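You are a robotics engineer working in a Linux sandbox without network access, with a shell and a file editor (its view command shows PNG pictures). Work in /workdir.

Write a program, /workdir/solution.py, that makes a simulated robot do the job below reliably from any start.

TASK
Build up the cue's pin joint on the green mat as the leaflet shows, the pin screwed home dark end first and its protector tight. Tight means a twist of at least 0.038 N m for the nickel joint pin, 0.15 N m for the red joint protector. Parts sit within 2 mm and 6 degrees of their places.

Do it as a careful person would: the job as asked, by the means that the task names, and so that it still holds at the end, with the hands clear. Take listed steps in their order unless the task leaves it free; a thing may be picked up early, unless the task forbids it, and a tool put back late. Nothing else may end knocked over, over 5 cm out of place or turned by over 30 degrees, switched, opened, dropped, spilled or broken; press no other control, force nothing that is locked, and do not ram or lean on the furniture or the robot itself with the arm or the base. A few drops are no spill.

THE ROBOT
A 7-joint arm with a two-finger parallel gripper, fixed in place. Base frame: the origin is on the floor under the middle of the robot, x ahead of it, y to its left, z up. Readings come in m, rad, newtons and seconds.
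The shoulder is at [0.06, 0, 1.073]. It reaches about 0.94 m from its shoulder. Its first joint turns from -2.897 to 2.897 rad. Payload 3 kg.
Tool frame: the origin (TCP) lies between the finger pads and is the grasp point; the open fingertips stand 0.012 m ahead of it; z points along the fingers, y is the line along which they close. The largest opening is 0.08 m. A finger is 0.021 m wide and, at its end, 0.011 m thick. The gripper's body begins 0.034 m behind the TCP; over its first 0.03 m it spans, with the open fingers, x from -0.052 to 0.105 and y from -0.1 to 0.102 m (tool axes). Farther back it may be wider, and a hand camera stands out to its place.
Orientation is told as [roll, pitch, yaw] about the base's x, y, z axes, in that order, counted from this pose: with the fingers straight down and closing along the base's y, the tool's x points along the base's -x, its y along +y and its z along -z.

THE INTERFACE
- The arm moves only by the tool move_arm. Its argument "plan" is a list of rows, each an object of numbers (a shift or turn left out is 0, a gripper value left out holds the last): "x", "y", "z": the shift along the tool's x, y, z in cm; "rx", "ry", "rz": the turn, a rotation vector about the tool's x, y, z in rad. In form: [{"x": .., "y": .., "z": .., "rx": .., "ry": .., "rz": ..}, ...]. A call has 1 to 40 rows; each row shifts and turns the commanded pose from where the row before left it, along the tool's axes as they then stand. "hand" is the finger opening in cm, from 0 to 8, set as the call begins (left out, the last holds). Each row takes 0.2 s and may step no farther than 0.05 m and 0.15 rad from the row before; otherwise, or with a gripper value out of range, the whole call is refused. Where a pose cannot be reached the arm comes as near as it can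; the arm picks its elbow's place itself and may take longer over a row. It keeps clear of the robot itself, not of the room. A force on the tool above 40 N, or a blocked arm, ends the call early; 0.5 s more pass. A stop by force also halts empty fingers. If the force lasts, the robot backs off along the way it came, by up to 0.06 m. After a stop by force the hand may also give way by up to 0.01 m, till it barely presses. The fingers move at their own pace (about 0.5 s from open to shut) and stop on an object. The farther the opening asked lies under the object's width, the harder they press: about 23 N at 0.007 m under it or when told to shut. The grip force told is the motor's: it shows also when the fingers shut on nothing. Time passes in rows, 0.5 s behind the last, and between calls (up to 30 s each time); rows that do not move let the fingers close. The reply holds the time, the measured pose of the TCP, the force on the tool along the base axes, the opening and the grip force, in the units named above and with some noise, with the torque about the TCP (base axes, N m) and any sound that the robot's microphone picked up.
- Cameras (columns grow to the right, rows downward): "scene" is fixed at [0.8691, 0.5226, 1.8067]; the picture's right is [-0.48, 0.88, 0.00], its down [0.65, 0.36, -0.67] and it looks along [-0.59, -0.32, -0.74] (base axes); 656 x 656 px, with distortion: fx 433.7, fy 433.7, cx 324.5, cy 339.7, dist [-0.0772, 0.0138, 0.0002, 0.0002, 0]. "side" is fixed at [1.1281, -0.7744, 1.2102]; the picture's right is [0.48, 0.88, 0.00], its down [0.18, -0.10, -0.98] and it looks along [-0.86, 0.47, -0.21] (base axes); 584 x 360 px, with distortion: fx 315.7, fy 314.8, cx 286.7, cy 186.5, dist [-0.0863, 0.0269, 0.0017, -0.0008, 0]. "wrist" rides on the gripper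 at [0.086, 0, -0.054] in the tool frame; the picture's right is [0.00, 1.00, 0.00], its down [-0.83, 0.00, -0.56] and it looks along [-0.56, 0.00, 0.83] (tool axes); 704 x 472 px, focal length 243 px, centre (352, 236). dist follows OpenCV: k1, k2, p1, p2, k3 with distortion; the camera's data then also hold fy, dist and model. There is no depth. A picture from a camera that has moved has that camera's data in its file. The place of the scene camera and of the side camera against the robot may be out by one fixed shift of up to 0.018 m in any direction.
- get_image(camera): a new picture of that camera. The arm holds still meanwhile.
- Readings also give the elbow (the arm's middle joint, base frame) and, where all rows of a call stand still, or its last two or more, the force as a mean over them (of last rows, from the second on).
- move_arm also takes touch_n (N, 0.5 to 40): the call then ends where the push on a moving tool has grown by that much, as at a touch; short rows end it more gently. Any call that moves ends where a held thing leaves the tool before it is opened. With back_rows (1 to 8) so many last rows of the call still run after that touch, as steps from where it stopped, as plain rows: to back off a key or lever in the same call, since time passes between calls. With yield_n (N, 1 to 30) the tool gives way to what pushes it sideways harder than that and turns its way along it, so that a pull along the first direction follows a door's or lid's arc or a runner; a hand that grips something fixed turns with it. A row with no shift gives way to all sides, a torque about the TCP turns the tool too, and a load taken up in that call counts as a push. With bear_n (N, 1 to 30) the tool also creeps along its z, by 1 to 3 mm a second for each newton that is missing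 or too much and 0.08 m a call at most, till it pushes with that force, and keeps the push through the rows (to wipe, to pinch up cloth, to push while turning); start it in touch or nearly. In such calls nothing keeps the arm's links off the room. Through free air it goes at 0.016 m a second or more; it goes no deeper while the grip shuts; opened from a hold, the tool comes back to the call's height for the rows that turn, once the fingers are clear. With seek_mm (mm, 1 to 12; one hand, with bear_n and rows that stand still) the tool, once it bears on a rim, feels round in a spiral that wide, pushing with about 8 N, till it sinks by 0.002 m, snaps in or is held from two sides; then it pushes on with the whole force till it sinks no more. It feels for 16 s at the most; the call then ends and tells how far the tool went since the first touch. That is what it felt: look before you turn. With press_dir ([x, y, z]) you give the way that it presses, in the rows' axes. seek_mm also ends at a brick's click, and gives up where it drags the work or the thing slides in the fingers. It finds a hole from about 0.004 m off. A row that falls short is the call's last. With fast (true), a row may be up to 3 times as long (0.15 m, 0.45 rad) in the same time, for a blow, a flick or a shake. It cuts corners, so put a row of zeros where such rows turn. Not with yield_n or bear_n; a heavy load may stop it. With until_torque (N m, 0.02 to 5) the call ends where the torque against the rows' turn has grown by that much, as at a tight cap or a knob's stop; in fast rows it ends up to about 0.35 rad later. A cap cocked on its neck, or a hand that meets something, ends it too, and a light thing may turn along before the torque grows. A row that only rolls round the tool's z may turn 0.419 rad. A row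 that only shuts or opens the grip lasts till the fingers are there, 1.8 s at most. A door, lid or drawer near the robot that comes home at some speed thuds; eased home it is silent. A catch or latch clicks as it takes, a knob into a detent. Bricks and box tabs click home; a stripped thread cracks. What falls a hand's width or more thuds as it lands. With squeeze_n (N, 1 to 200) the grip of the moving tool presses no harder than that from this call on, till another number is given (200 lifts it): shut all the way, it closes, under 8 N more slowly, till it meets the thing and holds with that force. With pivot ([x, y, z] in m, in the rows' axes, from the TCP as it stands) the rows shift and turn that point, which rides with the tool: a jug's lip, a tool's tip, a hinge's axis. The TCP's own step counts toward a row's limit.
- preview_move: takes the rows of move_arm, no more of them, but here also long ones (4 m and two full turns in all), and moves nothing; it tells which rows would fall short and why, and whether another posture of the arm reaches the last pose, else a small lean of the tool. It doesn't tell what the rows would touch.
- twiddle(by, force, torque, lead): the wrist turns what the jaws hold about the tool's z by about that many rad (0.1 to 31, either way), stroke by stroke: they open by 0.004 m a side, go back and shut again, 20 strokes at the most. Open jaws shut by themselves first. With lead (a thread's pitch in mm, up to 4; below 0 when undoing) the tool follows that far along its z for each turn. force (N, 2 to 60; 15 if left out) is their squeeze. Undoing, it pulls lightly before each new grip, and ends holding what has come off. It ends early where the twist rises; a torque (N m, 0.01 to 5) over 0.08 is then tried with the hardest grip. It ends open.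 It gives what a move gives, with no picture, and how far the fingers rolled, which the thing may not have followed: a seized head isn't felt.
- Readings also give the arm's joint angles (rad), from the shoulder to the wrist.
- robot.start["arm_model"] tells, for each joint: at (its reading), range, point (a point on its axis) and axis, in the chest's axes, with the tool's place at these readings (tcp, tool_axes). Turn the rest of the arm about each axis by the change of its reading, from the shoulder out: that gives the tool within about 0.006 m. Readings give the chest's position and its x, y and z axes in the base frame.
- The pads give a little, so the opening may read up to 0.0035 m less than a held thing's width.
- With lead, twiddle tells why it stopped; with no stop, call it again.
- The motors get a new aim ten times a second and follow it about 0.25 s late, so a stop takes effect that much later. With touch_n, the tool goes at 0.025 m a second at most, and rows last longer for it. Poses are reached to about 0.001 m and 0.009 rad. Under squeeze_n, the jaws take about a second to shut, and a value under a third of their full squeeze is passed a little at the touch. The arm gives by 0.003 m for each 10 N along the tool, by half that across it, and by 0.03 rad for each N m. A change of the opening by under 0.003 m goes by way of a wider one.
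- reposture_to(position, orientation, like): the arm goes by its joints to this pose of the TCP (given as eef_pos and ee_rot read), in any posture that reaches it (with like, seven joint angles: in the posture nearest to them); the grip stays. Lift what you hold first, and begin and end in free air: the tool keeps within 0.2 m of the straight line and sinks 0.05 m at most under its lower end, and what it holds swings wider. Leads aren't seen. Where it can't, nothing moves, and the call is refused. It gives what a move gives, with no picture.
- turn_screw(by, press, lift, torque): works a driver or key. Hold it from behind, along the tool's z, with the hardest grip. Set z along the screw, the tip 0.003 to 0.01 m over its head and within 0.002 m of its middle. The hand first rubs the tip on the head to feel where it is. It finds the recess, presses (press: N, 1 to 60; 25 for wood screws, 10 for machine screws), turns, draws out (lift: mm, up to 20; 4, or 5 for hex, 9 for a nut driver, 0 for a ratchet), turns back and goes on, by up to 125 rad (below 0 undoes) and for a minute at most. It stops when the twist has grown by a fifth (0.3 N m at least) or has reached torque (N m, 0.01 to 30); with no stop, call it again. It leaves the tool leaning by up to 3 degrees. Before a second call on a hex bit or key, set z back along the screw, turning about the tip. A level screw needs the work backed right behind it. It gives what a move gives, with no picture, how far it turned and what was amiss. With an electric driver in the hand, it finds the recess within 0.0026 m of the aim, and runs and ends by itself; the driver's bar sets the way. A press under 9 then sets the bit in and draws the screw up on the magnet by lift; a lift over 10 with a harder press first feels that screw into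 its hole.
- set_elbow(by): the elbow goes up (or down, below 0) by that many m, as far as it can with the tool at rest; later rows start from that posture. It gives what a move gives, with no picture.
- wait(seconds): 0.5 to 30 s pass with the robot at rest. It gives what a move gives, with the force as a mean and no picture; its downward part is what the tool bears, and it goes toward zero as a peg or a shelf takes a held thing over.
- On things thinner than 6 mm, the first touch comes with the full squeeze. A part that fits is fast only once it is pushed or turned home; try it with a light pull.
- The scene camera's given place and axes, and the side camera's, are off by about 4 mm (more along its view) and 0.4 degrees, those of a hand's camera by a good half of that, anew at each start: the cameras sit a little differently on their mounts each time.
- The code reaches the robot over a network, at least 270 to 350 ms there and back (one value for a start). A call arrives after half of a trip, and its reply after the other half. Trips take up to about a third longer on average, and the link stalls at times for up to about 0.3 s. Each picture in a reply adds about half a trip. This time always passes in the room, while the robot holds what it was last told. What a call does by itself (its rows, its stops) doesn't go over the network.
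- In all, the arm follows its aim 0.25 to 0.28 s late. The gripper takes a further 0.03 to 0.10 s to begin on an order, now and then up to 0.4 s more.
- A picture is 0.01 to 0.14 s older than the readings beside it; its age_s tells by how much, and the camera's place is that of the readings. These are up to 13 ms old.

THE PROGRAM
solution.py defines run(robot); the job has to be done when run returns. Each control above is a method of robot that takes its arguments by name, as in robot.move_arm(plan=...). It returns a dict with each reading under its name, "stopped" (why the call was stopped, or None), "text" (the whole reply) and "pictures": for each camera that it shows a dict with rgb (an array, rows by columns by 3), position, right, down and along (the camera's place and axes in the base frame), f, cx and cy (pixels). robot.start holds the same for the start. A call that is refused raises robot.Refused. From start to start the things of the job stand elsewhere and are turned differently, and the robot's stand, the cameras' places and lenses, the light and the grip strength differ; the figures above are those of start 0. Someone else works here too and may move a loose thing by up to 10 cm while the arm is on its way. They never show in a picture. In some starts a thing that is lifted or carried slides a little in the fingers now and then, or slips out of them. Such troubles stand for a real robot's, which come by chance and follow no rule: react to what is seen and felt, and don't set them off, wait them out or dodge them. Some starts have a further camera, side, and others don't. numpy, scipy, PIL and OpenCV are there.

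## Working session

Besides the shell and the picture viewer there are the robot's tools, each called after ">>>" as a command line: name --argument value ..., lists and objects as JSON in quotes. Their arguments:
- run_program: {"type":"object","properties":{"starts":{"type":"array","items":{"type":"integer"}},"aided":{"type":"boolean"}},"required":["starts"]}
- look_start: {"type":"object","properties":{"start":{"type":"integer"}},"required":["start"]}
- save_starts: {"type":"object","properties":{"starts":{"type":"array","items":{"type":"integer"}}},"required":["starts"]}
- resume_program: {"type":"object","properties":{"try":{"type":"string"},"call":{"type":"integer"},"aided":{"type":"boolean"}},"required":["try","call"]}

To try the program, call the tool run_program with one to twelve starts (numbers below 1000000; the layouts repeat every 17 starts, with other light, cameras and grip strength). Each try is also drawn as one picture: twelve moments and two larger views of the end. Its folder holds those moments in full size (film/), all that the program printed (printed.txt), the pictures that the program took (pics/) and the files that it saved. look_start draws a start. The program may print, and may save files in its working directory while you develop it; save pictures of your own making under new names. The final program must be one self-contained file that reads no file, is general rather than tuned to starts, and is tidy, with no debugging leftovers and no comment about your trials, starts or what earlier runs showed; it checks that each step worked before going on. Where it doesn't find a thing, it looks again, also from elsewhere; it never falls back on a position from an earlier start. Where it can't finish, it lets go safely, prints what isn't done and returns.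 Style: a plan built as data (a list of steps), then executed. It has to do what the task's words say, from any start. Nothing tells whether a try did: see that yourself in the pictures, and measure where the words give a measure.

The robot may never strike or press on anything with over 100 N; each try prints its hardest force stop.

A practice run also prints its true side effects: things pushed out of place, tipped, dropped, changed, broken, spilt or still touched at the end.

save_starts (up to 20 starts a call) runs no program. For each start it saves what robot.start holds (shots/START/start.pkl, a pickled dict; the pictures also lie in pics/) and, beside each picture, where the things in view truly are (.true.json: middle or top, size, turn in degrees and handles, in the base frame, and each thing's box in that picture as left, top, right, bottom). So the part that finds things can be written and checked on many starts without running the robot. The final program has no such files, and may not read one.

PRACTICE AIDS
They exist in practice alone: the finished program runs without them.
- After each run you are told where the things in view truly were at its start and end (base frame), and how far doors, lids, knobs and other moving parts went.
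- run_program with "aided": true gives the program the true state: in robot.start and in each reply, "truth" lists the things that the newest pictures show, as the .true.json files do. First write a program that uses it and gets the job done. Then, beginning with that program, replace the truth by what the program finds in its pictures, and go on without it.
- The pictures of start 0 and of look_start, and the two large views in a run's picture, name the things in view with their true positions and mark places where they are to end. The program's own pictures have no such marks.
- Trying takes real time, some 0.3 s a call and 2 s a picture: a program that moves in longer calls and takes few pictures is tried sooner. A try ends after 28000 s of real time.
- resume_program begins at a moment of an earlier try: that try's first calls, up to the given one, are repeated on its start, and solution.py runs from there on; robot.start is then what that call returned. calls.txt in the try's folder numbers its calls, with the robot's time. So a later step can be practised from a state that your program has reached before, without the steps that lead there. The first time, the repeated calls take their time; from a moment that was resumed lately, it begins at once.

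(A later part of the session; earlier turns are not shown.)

```bash
cd /workdir && ls src && cat src/h_job.py
```

```text
a_head.py
b_view.py
c_shapes.py
d_scene.py
e_parts.py
f_arm.py
g_grasp.py
h_job.py
# --------------------------------------------------------------------------
# The job
# --------------------------------------------------------------------------

@dataclass(frozen=True)
class Fit:
    """Heights of a part's foot over the bench: where it meets the cue, where it comes to rest, where it belongs."""
    meets: float
    rests: float
    home: float
    torque: float = 0.0


THREAD_PITCH, THREAD_TRAVEL = 2.54, 10.2 * MM
PIN_HOME = 44 * MM
FITS = {
    BLACK: Fit(CUE_HEIGHT, SHOULDER_HEIGHT, SHOULDER_HEIGHT),
    PURPLE: Fit(CUE_HEIGHT, SHOULDER_HEIGHT + 4 * MM, SHOULDER_HEIGHT + 4 * MM),
    BRASS: Fit(CUE_HEIGHT, SHOULDER_HEIGHT + 10 * MM, SHOULDER_HEIGHT + 10 * MM),
    COLLAR: Fit(CUE_HEIGHT, SHOULDER_HEIGHT + 14 * MM, SHOULDER_HEIGHT + 14 * MM),
    PIN: Fit(CUE_HEIGHT, PIN_HOME + THREAD_TRAVEL, PIN_HOME, 0.06),
    PROTECTOR: Fit(PIN_HOME + PIN.length + 2 * MM, CUE_HEIGHT + 1 * MM + THREAD_TRAVEL, CUE_HEIGHT + 1 * MM, 0.21),
}

# The least change of tone that shows a tube on the cue, and the least score of a screwed part standing there.
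CHANGED, STANDING_SCORE = 0.125, 0.33

# Camera places (x, y, height) and yaws in the station's frame, counted from its y axis.
SURVEY = [((0.16, 0.0, 0.26), 2.1), ((0.13, -0.25, 0.25), 0.25), ((0.0, -0.17, 0.25), 0.0),
          ((-0.13, -0.25, 0.25), -0.25), ((-0.16, 0.0, 0.26), -2.0)]

# Offsets, along and across the camera's view, at which a part is offered to the cue, in rounds.
OFFERS = MM * np.array([[(0.7, 0), (0, 0), (0, 0), (-1, 0), (1, 0)],
                        [(0, 0), (-2, 0), (2, 0), (0, 1), (0, -1)],
                        [(0, 0), (-3, 0), (3, 0), (-4.5, 0), (4.5, 0)]])


class Job:
    """The steps of the job, and what they know between them."""

    def __init__(self, robot):
        self.arm = Arm(robot)
        self.start_pictures = robot.start["pictures"]
        self.station = self.bench = self.tone = self.cue = None
        self.surveys = self.checks = 0
        self.candidates = {}
        self.fitted = []
        self.tried = {}
        self.grasp = self.held = None
        self.cue_view = self.screw_height = None

    # ---- getting about

    def on_cue(self, height):
        return self.cue + height * UP

    def cruise_height(self, pose):
        """A height at which the hand, so turned, and what it holds pass over everything."""
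        points = hand_points(FULL_OPENING)
        if self.held:
            points = np.concatenate([points, self.held.skin()])
        on_cue = [shape for shape in self.tried if not (self.held and shape is self.held.shape)]
        tallest = max([0.09] + [FITS[shape].rests + shape.length for shape in on_cue])
        lean = np.hypot(*pose.axes[:2, 2])
        return self.station.origin[2] + max(tallest + 0.02 - np.min(points @ pose.axes[2]), 0.13 + 0.04 * lean)

    def drawn_in(self, pose, far_edge):
        """A pose moved, if need be, over the mat and well into the arm's reach."""
        place = self.station.to_world(np.clip(self.station.to_local(pose.origin),
                                              (-0.15, -0.26, 0), (0.15, far_edge, 1)))
        ray = (place - SHOULDER) * [1, 1, 0]
        return Frame(place - unit(ray) * max(0.0, np.linalg.norm(ray) - 0.76), pose.axes)

    def way_to(self, goal):
        """Poses that lead up and across to above a goal, turning only over the middle of the mat."""
        ends = self.arm.aim, goal
        height = max(map(self.cruise_height, ends))
        way = [pose.at_height(max(height, pose.origin[2])) for pose in ends]
        if np.linalg.norm(rotation_between(ends[0].axes, goal.axes)) > 0.3:
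            leaning = min(-pose.axes[2, 2] for pose in ends) < 0.9
            way[1:1] = [self.drawn_in(pose, -0.08 if leaning else 0.0) for pose in way]
        return way

    def reachable(self, goal):
        return self.arm.can_reach(*self.way_to(goal), goal)

    def travel(self, goal):
        self.arm.go(*self.way_to(goal))
        self.approach(goal)

    def approach(self, goal):
        """Go straight to a pose, gently, with nothing to be touched on the way."""
        if np.linalg.norm(goal.origin - self.arm.aim.origin) > 2 * MM and self.arm.feel_toward(goal, 3, 4 * MM):
            raise Trouble("the hand met something on its way down")

    def rise(self):
        aim = self.arm.aim
        self.arm.go(aim.at_height(max(self.cruise_height(aim), aim.origin[2])), step=0.012)

    def room_about(self, place, shape, with_cue):
        things = self.bench.others(shape)
        if with_cue:
            things += [self.as_fitted(SHAFT, CLAMP.height), self.as_fitted(TENON, SHOULDER_HEIGHT)]
            things += [self.as_fitted(fitted, FITS[fitted].home) for fitted in self.fitted]
        return Room(self.bench, things, place)

    def as_fitted(self, shape, foot_height):
        return Thing(shape, self.on_cue(foot_height + shape.length / 2), UP)

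    # ---- looking

    def look(self):
        view, hand = self.arm.look()
        if self.tone is not None:
            view.balance(self.tone)
        return view, hand

    def look_from(self, camera, yaw):
        axes = hand_axes(yaw)
        pose = self.drawn_in(Frame(camera - axes @ self.arm.mount.origin, axes), 0.0)
        self.arm.go(*self.way_to(pose), pose.at_height(max(pose.origin[2], self.cruise_height(pose))))
        return self.look()[0]

    def look_round(self, point, turns):
        """Close views of a point on the bench from several sides."""
        above = np.append(point[:2], self.station.origin[2] + 0.19)
        yaws = bearing_of(point) + np.array(turns)
        return [self.look_from(above - 0.11 * heading(yaw), yaw) for yaw in yaws]

    def find_work_place(self):
        """Find the mat and the clamp from high up, first where the start's pictures show the mat."""
        start = self.arm.pose
        height = start.origin[2] - 0.3
        guesses = [rough_mat(View(picture), height) for picture in self.start_pictures.values()]
        targets = [guess[0] for guess in guesses if guess][:1]
        targets += [SHOULDER * [1, 1, 0] + 0.55 * heading(bearing_of(start.origin) + swing) + (height + 0.12) * UP
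                    for swing in (0.0, 0.8, 1.6, 0.8, 0.0, -0.8, -1.6)]
        for _ in range(10):
            if not targets:
                break
            target = targets.pop(0)
            yaw = bearing_of(target)
            over = Frame(target - 0.09 * heading(yaw), hand_axes(yaw)).at_height(max(start.origin[2], target[2] + 0.33))
            pictures = []
            for side in (-0.07, 0.0, 0.07):
                self.arm.go(over.shifted(side * over.axes[:, 1]))
                pictures.append(self.arm.shoot())
            views = [View(picture) for picture in pictures]
            rough = rough_mat(views[1], height)
            self.station = rough and find_station(views, *rough)
            if self.station:
                return self.arm.calibrate(pictures)
            if rough and np.linalg.norm(rough[0] - target) > 0.05:
                targets.insert(0, rough[0])
        raise Trouble("the green mat with the clamp is not to be seen")

    def survey(self):
        """Look over the mat from five sides, each time from other places, and find the board and the loose parts."""
        self.arm.set_fingers(FULL_OPENING)
        self.tone = None
        aside = 0.035 * heading(2.4 * self.surveys) * (self.surveys > 0)
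        self.surveys += 1
        views = [self.look_from(self.station.to_world(camera + aside), self.station.yaw + np.pi / 2 + yaw)
                 for camera, yaw in SURVEY]
        if self.cue_view is None:
            self.station = refine_station(views, self.station, 2 * MM)
        self.tone = mat_tone(views, self.station)
        for view in views:
            view.balance(self.tone)
        if self.cue_view is None:
            self.locate_cue(views)
        board = find_board(views[1:] + views[:1], self.station)
        if board is None:
            raise Trouble("the parts board is not to be seen")
        self.bench = Bench(self.station, board, leaflet_foot(views, self.station))
        round_places = self.bench.round_places(views, 12)
        self.candidates = {}
        for shape in (PROTECTOR, COLLAR, PURPLE, BLACK, BRASS, PIN):
            if shape not in self.fitted:
                self.candidates[shape] = self.bench.candidates(views, shape, round_places)
                self.bench.parts.update({shape: thing for thing in self.candidates[shape][:1]})

    def locate_cue(self, views):
        self.cue = find_cue(views + self.look_round(self.station.origin, (-0.6, 1.4, 0.4)), self.station)
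        self.station = self.station.at_height(self.cue[2])
        self.cue_view = self.look_at_cue()

    def sides_of(self, thing):
        """Turns from which to look at a part: at its ends and its side, or from two new sides if it is upright."""
        if tilt_of(thing.axis) < 0.01:
            return np.array([-0.5, 1.1]) + (1.1, 0.0, -1.1, 2.0)[self.surveys % 4]
        end_on = (np.arctan2(thing.axis[1], thing.axis[0]) - bearing_of(thing.centre) + 2.36) % np.pi - 2.36
        return np.clip(end_on + np.arange(3) * np.pi / 2, -1.9, 3.4)

    def inspect(self, shape):
        """Look closely at what the survey took for a part, and return the part."""
        if shape not in self.candidates:
            self.survey()
        candidates = self.candidates.pop(shape)
        best = max(map(self.bench.rating, candidates), default=0.0)
        for thing in candidates:
            if self.bench.rating(thing) < max(best - 0.1, 0.3):
                break
            views = self.look_round(thing.centre, self.sides_of(thing))
            thing = self.bench.confirm(views, thing)
            if self.bench.rating(thing) > (FOUND_SCORE if shape is PIN else SURE_SCORE):
                self.bench.parts[shape] = foot_first(views, thing)
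                return self.bench.parts[shape]
        raise Trouble(f"the {shape.name} is not to be seen")

    def cue_shift(self, view):
        """How far from its known place a view shows the cue."""
        things = [self.as_fitted(shape, FITS[shape].home).reshaped(CLOSE_UP[shape])
                  for shape in self.fitted if shape not in SCREWED][-2:]
        things += [self.as_fitted(SHAFT, CLAMP.height)]
        things += [self.as_fitted(TENON, SHOULDER_HEIGHT)] * (COLLAR not in self.fitted)
        edges = [tube_edges(thing.shape, thing.centre[None], thing.axis[None], view.camera.origin) for thing in things]
        edges.append(placed_edges(CLAMP.edges(3 * MM), np.append(self.cue, self.station.yaw)[None]))
        points, steps = (np.concatenate(both, 1) for both in zip(*edges))
        return fit_edges([view], lambda shifts, _: (points + shifts[:, None], steps),
                         np.zeros(3), [1.5 * MM, 1.5 * MM, 1 * MM])[0]

    def look_at_cue(self):
        """A view of the cue, always from the same place, with its camera set right by the cue."""
        view, = self.look_round(self.cue, [0.4])
        view.camera = view.camera.shifted(-self.cue_shift(view))
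        return view

    def sees_screw(self, shape, height):
        """Whether a screwed part stands on the cue, near a height; notes how high its foot is."""
        self.checks += 1
        self.arm.set_fingers(FULL_OPENING)
        views = self.look_round(self.cue, np.array([-0.6, 0.2, 1.0]) + 0.2 * (self.checks % 3))
        seen = refit(views, self.as_fitted(shape, height), [0.5 * MM, 0.5 * MM, 5 * MM, 0, 0], blurs=(2.0, 1.0, 0))
        self.screw_height = seen.foot[2] - self.cue[2]
        return seen.score > STANDING_SCORE

    def has_arrived(self, shape):
        """Whether a part is seen at rest on the cue: a tube shows by the change where it belongs."""
        fit = FITS[shape]
        if shape in SCREWED:
            return self.sees_screw(shape, fit.rests) and self.screw_height < fit.rests + THREAD_TRAVEL
        view = self.look_at_cue()
        angles = bearing_of(self.cue) + 0.4 + np.pi + np.linspace(-1.5, 1.5, 25)
        wall = [self.on_cue(fit.home + level) + 9.7 * MM * heading(angle)
                for level, angle in product(np.arange(shape.length, 3 * MM, -4 * MM), angles)]
        change, exposure = (view.read(view.tone, points)[0] - self.cue_view.read(self.cue_view.tone, points)[0]
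                            for points in (wall, self.station.to_world(CLAMP.top_points(6 * MM))))
        if np.mean(np.linalg.norm((change - np.median(exposure, 0)) * [0.4, 1, 1], axis=-1)) < CHANGED:
            return False
        self.cue_view = view
        return True

    # ---- handling

    def check_hold(self):
        if not self.arm.holds(self.grasp.width):
            raise Trouble(f"the {self.held.shape.name} has slipped out")

    def holds_sideways(self):
        """Whether the hand has to lean far over to bring the held part upright."""
        return tilt_of(self.held.axis) > 0.7

    def tried_at(self, thing):
        """The grasps already tried on a part where it now is."""
        return [grasp for grasp in self.tried.setdefault(thing.shape, [])
                if np.linalg.norm(grasp.pose.origin - thing.centre) < 0.025]

    def choose_grasp(self, thing):
        """The best way to take a part, preferring one not yet tried, or None."""
        grasps = [*grasps_for(thing, self.bench), *grasps_for(thing, self.bench, makeshift=True)]
        for grasp, other in product(grasps, self.tried_at(thing)):
            grasp.cost += 4 * MM * (np.linalg.norm(rotation_between(grasp.pose.axes, other.pose.axes)) < 0.3)
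        return self.room_about(thing.centre, thing.shape, with_cue=True).best(grasps, self.reachable)

    def choose_slide(self, thing):
        """A way to lay the shut fingertips on a part, and a shift that takes it into the open."""
        room = self.room_about(thing.centre, thing.shape, with_cue=True)
        for press, shift in product(room.ranked(presses_for(thing))[:40], room.free_slides(thing)):
            room_at_end = room.clearance(replace(press, pose=press.pose.shifted(shift)))
            if room_at_end >= min(room.clearance(press), 3 * MM) and self.reachable(press.pose):
                return press, shift
        raise Trouble(f"the hand has no room at the {thing.shape.name}")

    def slide_out(self, thing):
        """Draw a cornered part over the mat with the fingertips."""
        press, shift = self.choose_slide(thing)
        self.tried[thing.shape].append(press)
        self.arm.set_fingers(0.0)
        self.travel(press.pose.shifted(6 * MM * UP))
        if not self.arm.feel_toward(press.pose.shifted(-3 * MM * UP), 1.5, 0.35 * MM):
            raise Trouble(f"the {thing.shape.name} is no longer where it was")
        self.arm.press(4, 4)
        self.arm.press(4, 30, shift)
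        self.rise()
        self.arm.set_fingers(FULL_OPENING)

    def pick(self, thing, grasp):
        """Take a part. A last look on the way down may be blocked, so it counts only at the first try there."""
        shape, first_try = thing.shape, not self.tried_at(thing)
        self.tried[shape].append(grasp)
        self.arm.set_fingers(grasp.opening)
        self.travel(grasp.pose.shifted(0.03 * UP))
        if first_try:
            seen = refit([self.look()[0]], thing, [2 * MM, 2 * MM, 0, 0, 0])
            if seen.score < FOUND_SCORE - 0.05 or np.linalg.norm(seen.centre - thing.centre) > 4 * MM:
                raise Trouble(f"the {shape.name} is no longer where it was")
        self.approach(grasp.pose.shifted(4 * MM * grasp.low * UP))
        if grasp.low and not self.arm.touch_down(grasp.pose):
            raise Trouble(f"the fingertips do not get down beside the {shape.name}")
        self.arm.set_fingers(0.0)
        if not self.arm.holds(grasp.width):
            self.arm.set_fingers(grasp.opening)
            raise Trouble(f"the fingers did not get the {shape.name}")
        self.grasp, self.held = grasp, centred(thing.within(grasp.pose))
        if shape not in SCREWED and self.held.axis[2] > 0:
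            self.held.axis = -self.held.axis
        self.draw_from_under(thing)
        self.rise()
        del self.bench.parts[shape]

    def draw_from_under(self, thing):
        """Slide a held part clear of any other that rests on it."""
        for other in self.bench.others(thing.shape):
            offset = other.centre - thing.centre
            overlap = thing.shape.radius + other.shape.radius - np.hypot(*offset[:2])
            if overlap > 1 * MM and offset[2] > 2 * MM:
                self.arm.feel_toward(self.arm.aim.shifted(-unit(offset * [1, 1, 0]) * (overlap + 4 * MM)), 4, 1 * MM)

    def better_place(self):
        """A pose in which to put the held part on the mat so that it can be taken well, else the one it came from."""
        for spot in free_spots(self.bench)[:24:4]:
            room = self.room_about(spot, self.held.shape, with_cue=True)
            poses = [resting_pose(self.held, self.grasp.width, turn(yaw * UP) @ self.grasp.pose.axes, spot)
                     for yaw in np.arange(12) * np.pi / 6]
            for option in room.ranked(replace(self.grasp, pose=pose, cost=awkwardness(pose)) for pose in poses):
                thing = self.held.out_of(option.pose)
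                if (not thing.lying or room.ranked(grasps_for(thing, self.bench))) and self.reachable(option.pose):
                    return option.pose
        return self.grasp.pose

    def set_down(self):
        """Put the held part on a free spot of the mat; the pin goes back into its holder if it came from there."""
        thing = self.held.out_of(self.grasp.pose)
        pose = self.grasp.pose if thing.shape is PIN and not thing.lying else self.better_place()
        self.arm.go(*self.way_to(pose))
        if not self.arm.feel_toward(pose.shifted(4 * MM * UP), 3, 4 * MM):
            self.arm.touch_down(pose)
        self.expect(self.held.out_of(pose))
        self.release(self.grasp.opening)

    def expect(self, thing):
        """Note where a part that the hand has moved should come to rest."""
        axis = unit(thing.axis * [1, 1, 0]) if thing.lying else UP
        centre = self.bench.grounded(thing.shape, thing.centre, axis)
        self.candidates[thing.shape] = [Thing(thing.shape, centre, axis, score=1.0)]

    def fetch(self, shape):
        """Get a part into the fingers, moving it into the open first where it cannot be taken well."""
        for _ in range(4):
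            thing = self.inspect(shape)
            grasp = self.choose_grasp(thing)
            slides = not thing.lying and shape not in SCREWED
            if slides and (grasp is None or len(self.tried_at(thing)) == 3):
                self.slide_out(thing)
                continue
            if grasp is None:
                raise Trouble(f"the hand has no room at the {shape.name}")
            self.pick(thing, grasp)
            if not grasp.makeshift:
                return
            self.set_down()
        raise Trouble(f"the {shape.name} cannot be taken well")

    def release(self, opening):
        self.arm.set_fingers(opening)
        self.grasp = self.held = None
        self.rise()

    def measure_held(self):
        """See how the held part sits in the fingers, its axis being upright."""
        view, hand = self.look()
        self.check_hold()
        locate = held_from_side if self.holds_sideways() else held_from_above
        self.held = centred(locate(view, self.held.out_of(hand)).within(hand))

    def learn_from_miss(self):
        """With the held part resting on the cue's end, see where the hand and the part truly are."""
        view, hand = self.look()
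        held = self.held.out_of(hand)
        view.hide(replace(held, shape=replace(held.shape, radius=held.shape.radius + 2 * MM)).skin())
        shift = np.clip(self.cue_shift(view), -3 * MM, 3 * MM)
        ray = unit(held.foot - view.camera.origin)
        gap = self.cue[2] + shift[2] + FITS[held.shape].meets - held.foot[2]
        slide = np.clip(gap * ray[2] / (ray[2] ** 2 + 0.03), -12 * MM, 12 * MM)
        self.held = centred(replace(held, centre=held.centre + slide * ray).within(hand))
        self.arm.aim = hand.shifted(-shift)

    def foot_height(self):
        return self.held.out_of(self.arm.pose).foot[2] - self.cue[2]

    def sink(self, force, rests, yield_n):
        """Let the held part go down under a light push for as long as it will."""
        while True:
            before = self.foot_height()
            self.arm.press(force, 10, yield_n=yield_n)
            self.check_hold()
            if self.foot_height() > before - 1.5 * MM or self.foot_height() < rests + 1 * MM:
                return

    def slid_down(self, held):
        """A held part, as far down in the fingers as an early touch on the cue shows it to be."""
        slide = (held.out_of(self.arm.pose).foot - self.on_cue(FITS[held.shape].meets))[2]
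        return replace(held, centre=held.centre - slide * held.axis)

    def bring_over_cue(self, yaw):
        """Bring the held part upright to just above the cue."""
        meets = FITS[self.held.shape].meets
        for _ in range(2):
            gripped = self.held
            self.arm.go(*self.way_to(upright_pose(gripped, yaw, self.on_cue(meets + 0.03))))
            self.measure_held()
            if not self.arm.feel_toward(upright_pose(self.held, yaw, self.on_cue(meets + 0.012)), 3, 2 * MM):
                return
            self.held = self.slid_down(gripped)
        raise Trouble(f"the {self.held.shape.name} meets something above the cue")

    def offer(self, yaw, offset):
        """Offer the held part to the cue at an offset; tells whether it went on."""
        fit = FITS[self.held.shape]
        pose = upright_pose(self.held, yaw, self.on_cue(fit.meets) + turn(yaw * UP) @ np.append(offset, 0.0))
        self.arm.go(pose.at_height(self.arm.aim.origin[2]))
        self.arm.feel_toward(pose.shifted(-9 * MM * UP), 1.5, 1.5 * MM)
        self.sink(2, fit.rests, 1)
        if fit.meets - self.foot_height() < 7 * MM:
            self.arm.wriggle(3, self.held.foot)
            self.sink(2, fit.rests, 1)
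        depth = fit.meets - self.foot_height()
        if depth > 7 * MM and self.foot_height() > fit.rests - 5 * MM:
            return True
        if depth < 7 * MM and not self.holds_sideways():
            self.learn_from_miss()
        elif depth < 0:
            self.held = self.slid_down(self.held)
        self.arm.go(self.arm.aim.shifted((7 * MM + max(0.0, depth)) * UP), step=0.004)
        return False

    def insert(self):
        """Bring the held part to the cue and let it down as far as it goes without turning."""
        shape = self.held.shape
        fit, opening = FITS[shape], 2 * shape.radius + 10 * MM
        seat = self.on_cue(fit.rests)
        poses = [upright_pose(self.held, yaw, seat) for yaw in self.station.yaw + np.arange(24) * np.pi / 12]
        room = self.room_about(seat, shape, with_cue=False)
        best = room.best([Grasp(pose, 0.0, opening, awkwardness(pose)) for pose in poses], self.reachable)
        if best is None:
            raise Trouble("the hand has no room at the cue")
        yaw = best.pose.yaw
        askew = shape.thin and tilt_of(self.held.out_of(self.grasp.pose).axis) > 0.1
        for offsets in OFFERS[:1] if askew else OFFERS:
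            self.bring_over_cue(yaw)
            if any(self.offer(yaw, offset) for offset in offsets):
                break
        else:
            raise Trouble(f"the {shape.name} does not go on")
        for force in (2, 4, 8):
            if self.foot_height() > fit.rests + 2 * MM:
                self.sink(force, fit.rests, 1.5)
        if self.foot_height() > fit.rests + 6 * MM:
            raise Trouble(f"the {shape.name} sticks")
        self.release(opening)

    def put_on(self, shape):
        """Take a part to the cue, unless it got there at an earlier attempt, and see that it is on."""
        if not (self.tried.get(shape) and self.has_arrived(shape)):
            self.fetch(shape)
            self.insert()
            if not self.has_arrived(shape):
                raise Trouble(f"the {shape.name} is not seen on the cue")
        self.fitted.append(shape)
        self.bench.parts.pop(shape, None)

    def take_hold(self, shape):
        """Grip a screwed part on the cue from above, letting it centre the hand."""
        foot = np.clip(self.screw_height, FITS[shape].home, FITS[shape].rests)
        spot = self.on_cue(foot + shape.length / 2 + (28 * MM if shape is PIN else 3 * MM))
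        self.arm.set_fingers(2 * shape.radius + 16 * MM)
        self.travel(Frame(spot, hand_axes(bearing_of(spot) + YAW_MIDDLE)))
        self.arm.call("move_arm", plan=[{}] * 10, hand=0, yield_n=1.5)
        if not self.arm.holds(2 * shape.radius):
            raise Trouble(f"the fingers did not get the {shape.name}")

    def confirm_home(self, shape):
        self.arm.set_fingers(2 * shape.radius + 16 * MM)
        self.rise()
        home = FITS[shape].home
        if not self.sees_screw(shape, home + 2 * MM) or self.screw_height > home + THREAD_TRAVEL / 2:
            raise Trouble(f"the {shape.name} is not seen to be home")

    def screw_home(self, shape):
        self.take_hold(shape)
        for _ in range(3):
            if self.arm.call("twiddle", by=15, force=15, torque=FITS[shape].torque, lead=THREAD_PITCH):
                break
        self.confirm_home(shape)

    def tighten(self, shape):
        """Turn a part that is home until the wrist feels the twist, so slowly that the stop does not swing it back."""
        self.take_hold(shape)
        stops = [self.arm.call("move_arm", plan=[{"rz": 0.005}] * 40, until_torque=margin * FITS[shape].torque)
                 for margin in (1.0, 1.5, 1.5)]
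        self.confirm_home(shape)
        if not any("torque" in stop for stop in stops if stop):
            raise Trouble(f"the {shape.name} does not take the twist")

    def withdraw(self):
        clear = self.drawn_in(self.arm.aim, -0.12)
        self.arm.go(*self.way_to(clear.at_height(self.station.origin[2] + 0.25)))

    def let_go(self):
        """Put down what the hand holds, lift the empty hand and forget where the parts were."""
        self.candidates = {}
        if self.held and self.arm.holds(self.grasp.width):
            self.rise()
            self.set_down()
        elif self.station:
            self.release(self.arm.opening + 10 * MM * (self.arm.opening < 0.03))


PLAN = [
    ("find the green mat", Job.find_work_place),
    ("find the parts", Job.survey),
    ("put on the black joint ring", Job.put_on, BLACK),
    ("put on the purple stitch ring", Job.put_on, PURPLE),
    ("put on the brass joint ring", Job.put_on, BRASS),
    ("put on the cream collar", Job.put_on, COLLAR),
    ("put in the pin, dark end first", Job.put_on, PIN),
    ("screw the pin home", Job.screw_home, PIN),
    ("tighten the pin", Job.tighten, PIN),
    ("put on the protector", Job.put_on, PROTECTOR),
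    ("screw the protector home", Job.screw_home, PROTECTOR),
    ("tighten the protector", Job.tighten, PROTECTOR),
    ("take the hand away", Job.withdraw),
]
ATTEMPTS = 10


def attempt(robot, label, action, *arguments):
    """Run an action; tells whether it worked."""
    try:
        action(*arguments)
    except (Trouble, robot.Refused, ValueError) as trouble:
        print(f"{label}: {trouble}")
        return False
    return True


def run(robot):
    job = Job(robot)
    for number, (label, action, *arguments) in enumerate(PLAN):
        for _ in range(ATTEMPTS):
            if attempt(robot, label, action, job, *arguments):
                break
            for _ in range(3):
                if attempt(robot, "let go", job.let_go):
                    break
        else:
            print("Not done: " + "; ".join(step[0] for step in PLAN[number:]))
            return
    print("The pin joint is built.")
```

```bash
cd /workdir && cat src/a_head.py src/f_arm.py
```

```text
"""Build the cue's pin joint on the green mat.

The hand camera is calibrated against the finger pads, the parts are found by
fitting their shapes to the edges in several pictures, and each is then put on
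the cue by touch, in the leaflet's order. PLAN, at the end, lists the steps.
"""
from dataclasses import dataclass, replace
from itertools import product

import cv2
import numpy as np
from scipy.spatial.transform import Rotation

MM = 0.001
UP = np.array([0.0, 0.0, 1.0])
FINGERS_DOWN = np.diag([-1.0, 1.0, -1.0])


class Trouble(Exception):
    """A step went wrong in a way that another attempt may mend."""


# --------------------------------------------------------------------------
# Geometry
# --------------------------------------------------------------------------

def unit(v):
    v = np.asarray(v, float)
    return v / np.maximum(np.linalg.norm(v, axis=-1, keepdims=True), 1e-12)


def turn(rotvec):
    return Rotation.from_rotvec(rotvec).as_matrix()


def rotation_between(axes, other):
    """The rotation vector, in the first axes, that turns them into the other."""
    return Rotation.from_matrix(axes.T @ other).as_rotvec()


def heading(angle):
    return np.array([np.cos(angle), np.sin(angle), 0.0])


def wrap(angle):
    return (angle + np.pi) % (2 * np.pi) - np.pi


def tilt_of(axis):
    """Angle between an axis, taken either way round, and the vertical."""
    return float(np.arccos(min(1.0, abs(axis[2]))))


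def across(axis):
    """Two unit vectors square to each axis and to one another."""
    helper = np.where(np.abs(axis[..., 2:]) < 0.9, UP, [1.0, 0.0, 0.0])
    first = unit(np.cross(helper, axis))
    return first, np.cross(axis, first)


def hand_axes(yaw, lean=0.0):
    """Tool axes with the camera looking toward yaw and the fingers leaning that way."""
    return turn(yaw * UP) @ FINGERS_DOWN @ turn([0.0, -lean, 0.0])


@dataclass
class Frame:
    """A place and three axes (the columns of axes)."""
    origin: np.ndarray
    axes: np.ndarray

    def to_world(self, points):
        return np.asarray(points, float) @ self.axes.T + self.origin

    def to_local(self, points):
        return (np.asarray(points, float) - self.origin) @ self.axes

    def compose(self, inner):
        return Frame(self.to_world(inner.origin), self.axes @ inner.axes)

    def inverse(self):
        return Frame(-self.origin @ self.axes, self.axes.T)

    def shifted(self, by):
        return Frame(self.origin + by, self.axes)

    def at_height(self, height):
        return Frame(np.append(self.origin[:2], height), self.axes)

    @property
    def yaw(self):
        return float(np.arctan2(-self.axes[0, 1], self.axes[1, 1]))


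def level_frame(origin, yaw):
    return Frame(np.asarray(origin, float), turn(yaw * UP))


# --------------------------------------------------------------------------
# The arm, its hand and its camera
# --------------------------------------------------------------------------

SHOULDER = np.array([0.06, 0.0, 1.073])
TIP = 12 * MM
FULL_OPENING = 80 * MM
YAW_MIDDLE, YAW_PLAY = 0.78, 2.85
BULGES, BULGE_RADIUS = np.array([(0, 55.5, -78), (0, -53.5, -84)]) * MM, 55.5 * MM


def hand_boxes(opening, closed):
    """Boxes (low and high corner) that hold the hand as it closes from one opening to another.

    The first two are the fingertips.
    """
    inner, outer = closed / 2 / MM, opening / 2 / MM
    fingers = [((-10.5, inner, -8), (10.5, outer + 14, 12)), ((-10.5, inner, -20), (10.5, outer + 20, -8)),
               ((-10.5, inner, -34), (10.5, outer + 27, -20))]
    boxes = [np.sort(np.multiply(box, [1, side, 1]), 0) for box in fingers for side in (1, -1)]
    boxes += [((-32, -104, -100), (32, 104, -34)), ((-54, -17, -81), (0, 17, -45)),
              ((26, -14, -98), (80, 14, -62)), ((72, -14, -84), (107, 14, -49)), ((-55, -90, -250), (55, 55, -100))]
    return np.array(boxes, float) * MM


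def box_corners(boxes):
    picks = np.array(list(np.ndindex(2, 2, 2)))
    return boxes[:, picks, np.arange(3)]


def hand_points(opening):
    """Points on the outside of the hand; the first sixteen are those of the fingertips."""
    ways = unit([way for way in product((-1, 0, 1), repeat=3) if any(way)])
    bulges = BULGES[:, None] + 1.05 * BULGE_RADIUS * ways
    return np.concatenate([box_corners(hand_boxes(opening, 0.0)).reshape(-1, 3), *bulges])


def pad_edges(opening):
    """Edges of the finger pads that the hand camera sees, in the tool frame."""
    half = opening / 2 / MM
    segments = np.array([[(8.7, 2, 9.1), (8.7, 11, 9.1)], [(-8.7, 2, -5.65), (-8.7, 8, -5.65)],
                         [(8.7, 9.27, -5), (8.7, 9.27, 8.5)], [(8.7, 14.14, -4), (8.7, 14.14, 8)],
                         [(8, 8.28, -5.65), (-8, 8.28, -5.65)]]) + (0, half, 0)
    return straight_edges(np.concatenate([segments, segments * [1, -1, 1]]) * MM, 1.5 * MM)


def bearing_of(point):
    return float(np.arctan2(point[1] - SHOULDER[1], point[0] - SHOULDER[0]))


def wrist_yaw(pose):
    """A pose's yaw, counted so that a change between two of them stays in the wrist's range."""
    middle = bearing_of(pose.origin) + YAW_MIDDLE
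    return middle + wrap(pose.yaw - middle)


def within_reach(pose):
    """Whether the arm's length and the wrist's range allow a pose."""
    ray = pose.to_world([0, 0, -0.21]) - SHOULDER
    along = ray @ pose.axes[:, 2]
    stretch = np.hypot(np.sqrt(ray @ ray - along ** 2) - 0.088, along)
    play = YAW_PLAY - 0.5 * tilt_of(pose.axes[:, 2])
    return stretch < 0.710 and abs(wrist_yaw(pose) - bearing_of(pose.origin) - YAW_MIDDLE) < play


def poses_between(start, goal, step, angle=0.14):
    """Poses on the straight way from start (left out) to goal, at most a step and an angle apart."""
    yaws = wrist_yaw(start), wrist_yaw(goal)
    leans = [turn(-yaw * UP) @ pose.axes for yaw, pose in zip(yaws, (start, goal))]
    tipping, shift = rotation_between(*leans), goal.origin - start.origin
    swing = np.linalg.norm(tipping) + abs(yaws[1] - yaws[0])
    count = int(np.ceil(max(np.linalg.norm(shift) / step, swing / angle, 1)))
    return [Frame(start.origin + share * shift,
                  turn(np.interp(share, (0, 1), yaws) * UP) @ leans[0] @ turn(share * tipping))
            for share in np.arange(1, count + 1) / count]


class Arm:
    """Moves the hand to poses in the base frame and takes calibrated pictures."""

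    def __init__(self, robot):
        self.robot, self.reading = robot, robot.start
        self.aim = self.pose
        self.given_mounts, self.mount, self.roll = [], None, None

    @property
    def pose(self):
        axes = Rotation.from_euler("xyz", self.reading["ee_rot"]).as_matrix() @ FINGERS_DOWN
        return Frame(np.array(self.reading["eef_pos"], float), axes)

    @property
    def opening(self):
        return self.reading["grip_width"]

    def call(self, control, **arguments):
        """Use a control after which the arm's aim is where it stands; tells why it stopped, if it did."""
        self.reading = getattr(self.robot, control)(**arguments)
        self.aim = self.pose
        return self.reading["stopped"]

    def rows(self, goals, step, angle=0.14):
        """The rows that lead through goals, with a rest at each."""
        poses = [self.aim]
        for goal in goals:
            poses += poses_between(poses[-1], goal, step, angle) + [goal]
        changes = [np.append(100 * a.to_local(b.origin), rotation_between(a.axes, b.axes))
                   for a, b in zip(poses, poses[1:])]
        return [dict(zip(("x", "y", "z", "rx", "ry", "rz"), change.tolist())) for change in changes]

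    def can_reach(self, *goals):
        reply = self.robot.preview_move(plan=self.rows(goals, 0.3, 0.45))
        return "would fall short" not in reply

    def go(self, *goals, step=0.04, **options):
        """Move through poses in free air."""
        rows = self.rows(goals, step)
        for first in range(0, len(rows), 40):
            stopped = self.call("move_arm", plan=rows[first:first + 40], **options)
            if stopped:
                raise Trouble(f"a move was stopped ({stopped})")
        self.arrive(goals[-1])

    def arrive(self, goal):
        """Take a goal as the aim, drawn toward the readings so that their noise averages out."""
        miss, twist = self.pose.origin - goal.origin, rotation_between(goal.axes, self.pose.axes)
        if np.linalg.norm(miss) > 8 * MM or np.linalg.norm(twist) > 0.05:
            raise Trouble("the hand did not get to its goal")
        self.aim = Frame(goal.origin + miss * [0.3, 0.3, 0.2], goal.axes @ turn(0.3 * twist))

    def feel_toward(self, goal, force, step):
        """Move straight toward a pose until a touch; tells whether there was one."""
        start, way = self.aim, unit(goal.origin - self.aim.origin)
        rows = self.rows([goal], max(step, np.linalg.norm(goal.origin - start.origin) / 38))
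        if not self.call("move_arm", plan=rows, touch_n=force):
            self.arrive(goal)
            return False
        self.aim = start.shifted(way * (way @ (self.pose.origin - start.origin)))
        return True

    def press(self, force, rows, shift=(0, 0, 0), **options):
        """Bear down with a force, on the spot or along a level shift."""
        row = dict(zip("xyz", (shift @ self.aim.axes * 100 / rows).tolist()))
        down = (-UP @ self.aim.axes).tolist()
        return self.call("move_arm", plan=[row] * rows, bear_n=force, press_dir=down, **options)

    def wriggle(self, force, pivot):
        """Bear down while twisting to and fro about the vertical through a point of the tool frame."""
        down = -UP @ self.aim.axes
        ways = np.repeat((1, -1, -1, 1, 1, -1), 2)
        rows = [dict(zip(("rx", "ry", "rz"), (0.04 * way * down).tolist())) for way in ways]
        self.call("move_arm", plan=rows, bear_n=force, press_dir=down.tolist(), yield_n=1, pivot=pivot.tolist())

    def touch_down(self, pose):
        """Feel for the surface and stay just clear of it, since fingers that drag on it jam.

        Tells whether the hand then stands at the height of a pose.
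        """
        touched = self.feel_toward(pose.shifted(-3 * MM * UP), 1.5, 0.35 * MM)
        aim = self.aim
        if touched:
            self.press(1.5, 4)
            for lift in (1.1 * MM, 0.5 * MM, 0.5 * MM):
                self.call("move_arm", plan=self.rows([self.aim.shifted(lift * UP)], 1.0) + [{}] * 4)
                if self.reading["mean force"][2] < 0.4:
                    break
        self.aim = aim.at_height(self.pose.origin[2])
        return abs(self.aim.origin[2] - pose.origin[2]) < 3.5 * MM

    def holds(self, width):
        return abs(self.opening - (width - 1.2 * MM)) < 2.5 * MM

    def set_fingers(self, opening):
        aim = self.aim
        if not self.call("move_arm", plan=[{}] * 3, hand=100 * min(opening, FULL_OPENING)):
            self.aim = aim

    def shoot(self):
        """A picture of the hand camera, as given."""
        picture = self.robot.get_image(camera="wrist")["pictures"]["wrist"]
        self.given_mounts.append(self.pose.inverse().compose(camera_of(picture)))
        return picture

    def given_mount(self):
        return Frame(np.mean([mount.origin for mount in self.given_mounts], 0),
                     Rotation.from_matrix([mount.axes for mount in self.given_mounts]).mean().as_matrix())

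    def calibrate(self, pictures):
        """Find the camera's true place on the hand from the open fingers in its pictures."""
        given = self.given_mount()
        views = [View(picture, given) for picture in pictures]
        points, steps = pad_edges(self.opening)

        def edges_at(changes, _):
            rolls = turn(changes[:, 3:] * given.axes[:, 2])
            return (points - given.origin - changes[:, None, :3]) @ rolls + given.origin, steps @ rolls

        change, _ = fit_edges(views, edges_at, np.zeros(4), np.array([2.5, 2.5, 2.5, 4]) * MM)
        self.roll = turn([0, 0, change[3]])
        self.mount = Frame(given.origin + change[:3], given.axes @ self.roll)

    def look(self):
        """A view from the hand camera with the hand masked, and the hand's pose in it."""
        picture = self.shoot()
        given = camera_of(picture)
        told = given.compose(self.given_mount().inverse())
        hand = Frame((told.origin + self.pose.origin) / 2, given.axes @ self.roll @ self.mount.axes.T)
        view = View(picture, hand.compose(self.mount))
        for corners in box_corners(hand_boxes(self.opening, self.opening)[:7]):
            view.hide(hand.to_world(corners))
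        return view, hand
```

```bash
cd /workdir && cat hooks.py | head -80; ls; ls tries 2>/dev/null | tail -12
```

```text
# ======================= DEV LOGGING (not part of the final program) =======================
import time as _time, os as _os, pickle as _pickle
_LOG=open('log.txt','w'); _T={}; _J={}
np.set_printoptions(precision=1,suppress=True,linewidth=250)
def log(*a): print(*a,file=_LOG,flush=True)
_print=print
def print(*a,**k):
    _print(*a,**k)
    if 'file' not in k: _print('!!',*a,file=_LOG,flush=True)
def _short(r):
    f=lambda v,k=1:' '.join('%.1f'%(x*k) for x in v)
    ex=[x[:150] for x in r['text'].split('\n') if not x.startswith(('joint','elbow','chest','stops so','time_s','eef_pos','ee_rot','ft_force','mean force','torque:','grip_width','grasp_force'))]
    ex=' | '.join(ex).replace('the force on the tool changed by as much as was asked','TOUCH').split('; the commanded')[0]
    return 't%.0f p %s r %s F %s M %.2f w %.1f g %.0f %s'%(r['time_s'],f(r['eef_pos'],1000),' '.join('%.2f'%x for x in r['ee_rot']),f(r.get('mean force',r['ft_force'])),r['torque'][2],r['grip_width']*1000,r['grasp_force'],ex)
class _Robot:
    def __init__(s,r): s.r=r; s.start=r.start; s.Refused=r.Refused; s.n=0; s.k=0
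    def __getattr__(s,name):
        def f(**kw):
            s.n+=1; r=getattr(s.r,name)(**kw)
            for t in r.get('truth',[]) if name=='get_image' else []: _T[t['name']]=t
            if name=='preview_move':
                if 'would fall short' in r: log('    #%d preview short'%s.n,str(r['would fall short'])[:150])
            elif name=='get_image': s.k+=1
            else: log('    #%d'%s.n,name.replace('move_arm','mv%d'%len(kw.get('plan',[]))),*['%s=%.3g'%(k,v) for k,v in kw.items() if k not in('plan','press_dir','pivot')],_short(r))
            return r
        return f
def _desc(t):
    s='%s %s tilt %.0f sc %.2f'%(t.shape.name.split()[0],t.centre*1000,np.degrees(tilt_of(t.axis)),t.score)
    if t.shape.name in _T: s+=' err %s ttilt %s'%((t.centre-_T[t.shape.name]['centre'])*1000,_T[t.shape.name].get('tilt'))
    return s
def _wrap(cls,name,after=None,before=None):
    f=getattr(cls,name) if cls else globals()[name]
    def g(*a,**k):
        if before: before(*a,**k)
        r=f(*a,**k)
        if after: after(r,*a,**k)
        return r
    setattr(cls,name,g) if cls else globals().__setitem__(name,g)
def _sv(r,j):
    log('SURVEY pic',j.arm.robot.k,'station',j.station.origin*1000,'cue',j.cue*1000,'board',j.station.to_local(j.bench.board.origin)*1000,'mount',j.arm.mount.origin*1000)
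    log('  WHERE',*['%s%s/%s'%(n.split()[0][:3],(j.station.to_local(_T[n]['centre'])*1000).round().astype(int),_T[n].get('tilt')) for n in [s.name for s in j.candidates][:] if n in _T and np.linalg.norm(np.array(_T[n]['centre'])-_J.setdefault(n,np.array(_T[n]['centre'])))>0.005])
    for sh,c in j.candidates.items(): log('  ',_desc(c[0]) if c else sh.name+' NONE',['%.2f'%j.bench.rating(x) for x in c])
def _look(r,a):
    _J['n']=_J.get('n',0)+1; v,h=r
    with open('views.pkl','ab') as f: _pickle.dump((a.robot.k,a.robot.n,v.camera.origin,v.camera.axes,h.origin,h.axes,a.opening,getattr(_J['job'],'tone',None)),f)
_wrap(Job,'survey',_sv); _wrap(Arm,'look',_look); _wrap(Job,'__init__',lambda r,j,_:_J.__setitem__('job',j))
_wrap(Bench,'confirm',lambda r,b,views,t: len(views)<5 and log('  CLOSE pic',_J['job'].arm.robot.k,_desc(r),'rating %.2f'%b.rating(r)))
_wrap(Job,'choose_slide',lambda r,j,t:log('  SLIDE',(r[1]@j.station.axes)*1000,'lean %.0f room %.1f'%(np.degrees(np.arcsin(-r[0].pose.axes[2,0])),1000*j.room_about(t.centre,t.shape,True).clearance(r[0]))))
_wrap(Job,'better_place',lambda r,j:log('  SETDOWN',j.station.to_local(r.origin)*1000,'yaw %.2f'%(r.yaw-j.station.yaw)))
_wrap(None,'refit',lambda r,views,t,*a,**k: len(views)==1 and log('  ONE pic',_J['job'].arm.robot.k,_desc(r),'moved',(r.centre-t.centre)*1000))
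_wrap(Room,'best',lambda g,R,gs,*a:log('  NOPOSE') if g is None else log('  POSE',g.pose.origin*1000,'MAKESHIFT'*g.makeshift,'yaw %.2f lean %.0f w %.0f low %d cost %.1f room %.1f'%(wrist_yaw(g.pose)-bearing_of(g.pose.origin),np.degrees(np.arcsin(-g.pose.axes[2,0])),g.opening*1000,g.low,g.cost*1000,R.clearance(g)*1000)))
_held=lambda r,j,*a:log('  HELD',j.held.centre*1000,'pitch %.1f'%np.degrees(np.arctan2(-j.held.axis[0],-j.held.axis[2])))
_wrap(Job,'measure_held',_held); _wrap(Job,'pick',_held)
_wrap(Job,'offer',lambda r,j,yaw,o:log('  OFFER',j.held.shape.name.split()[0],o*1000,r,))
_wrap(Job,'sink',lambda r,j,f,rests,y:log('  SINK %s over rest %.1f'%(f,(j.foot_height()-rests)*1000)))
_wrap(Job,'sees_screw',lambda r,j,sh,h:log('  CHECK pic',j.arm.robot.k,r,'sc %.2f'%_J['last'].score,'over home %.1f'%((j.screw_height-FITS[sh].home)*1000)))
_wrap(None,'refit',lambda r,*a,**k:_J.__setitem__('last',r))
_wrap(View,'read',lambda r,v,im,p:_J.__setitem__('tn',_J.get('tn',[0])[-3:]+[r[0]]) if r[0].ndim==2 and r[0].shape[1]==3 else 0)
_wrap(Job,'has_arrived',lambda r,j,sh:sh not in SCREWED and log('  ARRIVED pic',j.arm.robot.k,r,'%.2f'%np.linalg.norm((_J['tn'][0]-_J['tn'][1]-np.median(_J['tn'][2]-_J['tn'][3],0))*[.4,1,1],axis=-1).mean()))
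_wrap(Job,'learn_from_miss',lambda r,j:log('  MISS pic',j.arm.robot.k,((j.held.out_of(j.arm.aim).foot-j.cue)@turn(j.arm.aim.yaw*UP))[:2]*1000,'held',j.held.centre*1000))
_wrap(Arm,'touch_down',lambda r,a,p:log('  DOWN %.1f'%((a.aim.origin-p.origin)[2]*1000)))
def _truth(j):
    t=_T.get(j.held.shape.name)
    if t: log('  TRUE in hand',j.arm.pose.to_local(t['centre'])*1000,'tilt',t['tilt'],'centre',t['centre'])
_wrap(Job,'measure_held',lambda r,j,*a:_truth(j))
_wrap(None,'attempt',before=lambda rb,label,*a:log('STEP',label,'real %.0f cpu %.0f'%(_time.time()-_t0,_time.process_time())))
_wrap(None,'foot_first',lambda r,v,t:t.lying and t.shape in SCREWED and [log('  DARK %.2f'%footness(v,r,w*r.axis)) for w in (-1,1)])
PLAN[1]=(PLAN[1][0],Job.survey)
_run=run; _t0=_time.time()
def run(robot):
    try: _run(_Robot(robot))
    except Exception:
        import traceback; log(traceback.format_exc()); raise
    import resource; log('END real %.0f cpu %.0f mb %d'%(_time.time()-_t0,_time.process_time(),resource.getrusage(0).ru_maxrss//1024))
build.py
data
dev.py
dev_collect.py
drop.py
drop2.py
exp1.py
exp2.py
exp3.py
geo.py
hooks.py
leaflets.pkl
lib0.py
mont.py
mount.pkl
off.py
pics
poses.pkl
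runs
shots
slid.py
solution.py
src
start0
stations.pkl
sub.py
summ.py
tq.py
v
```

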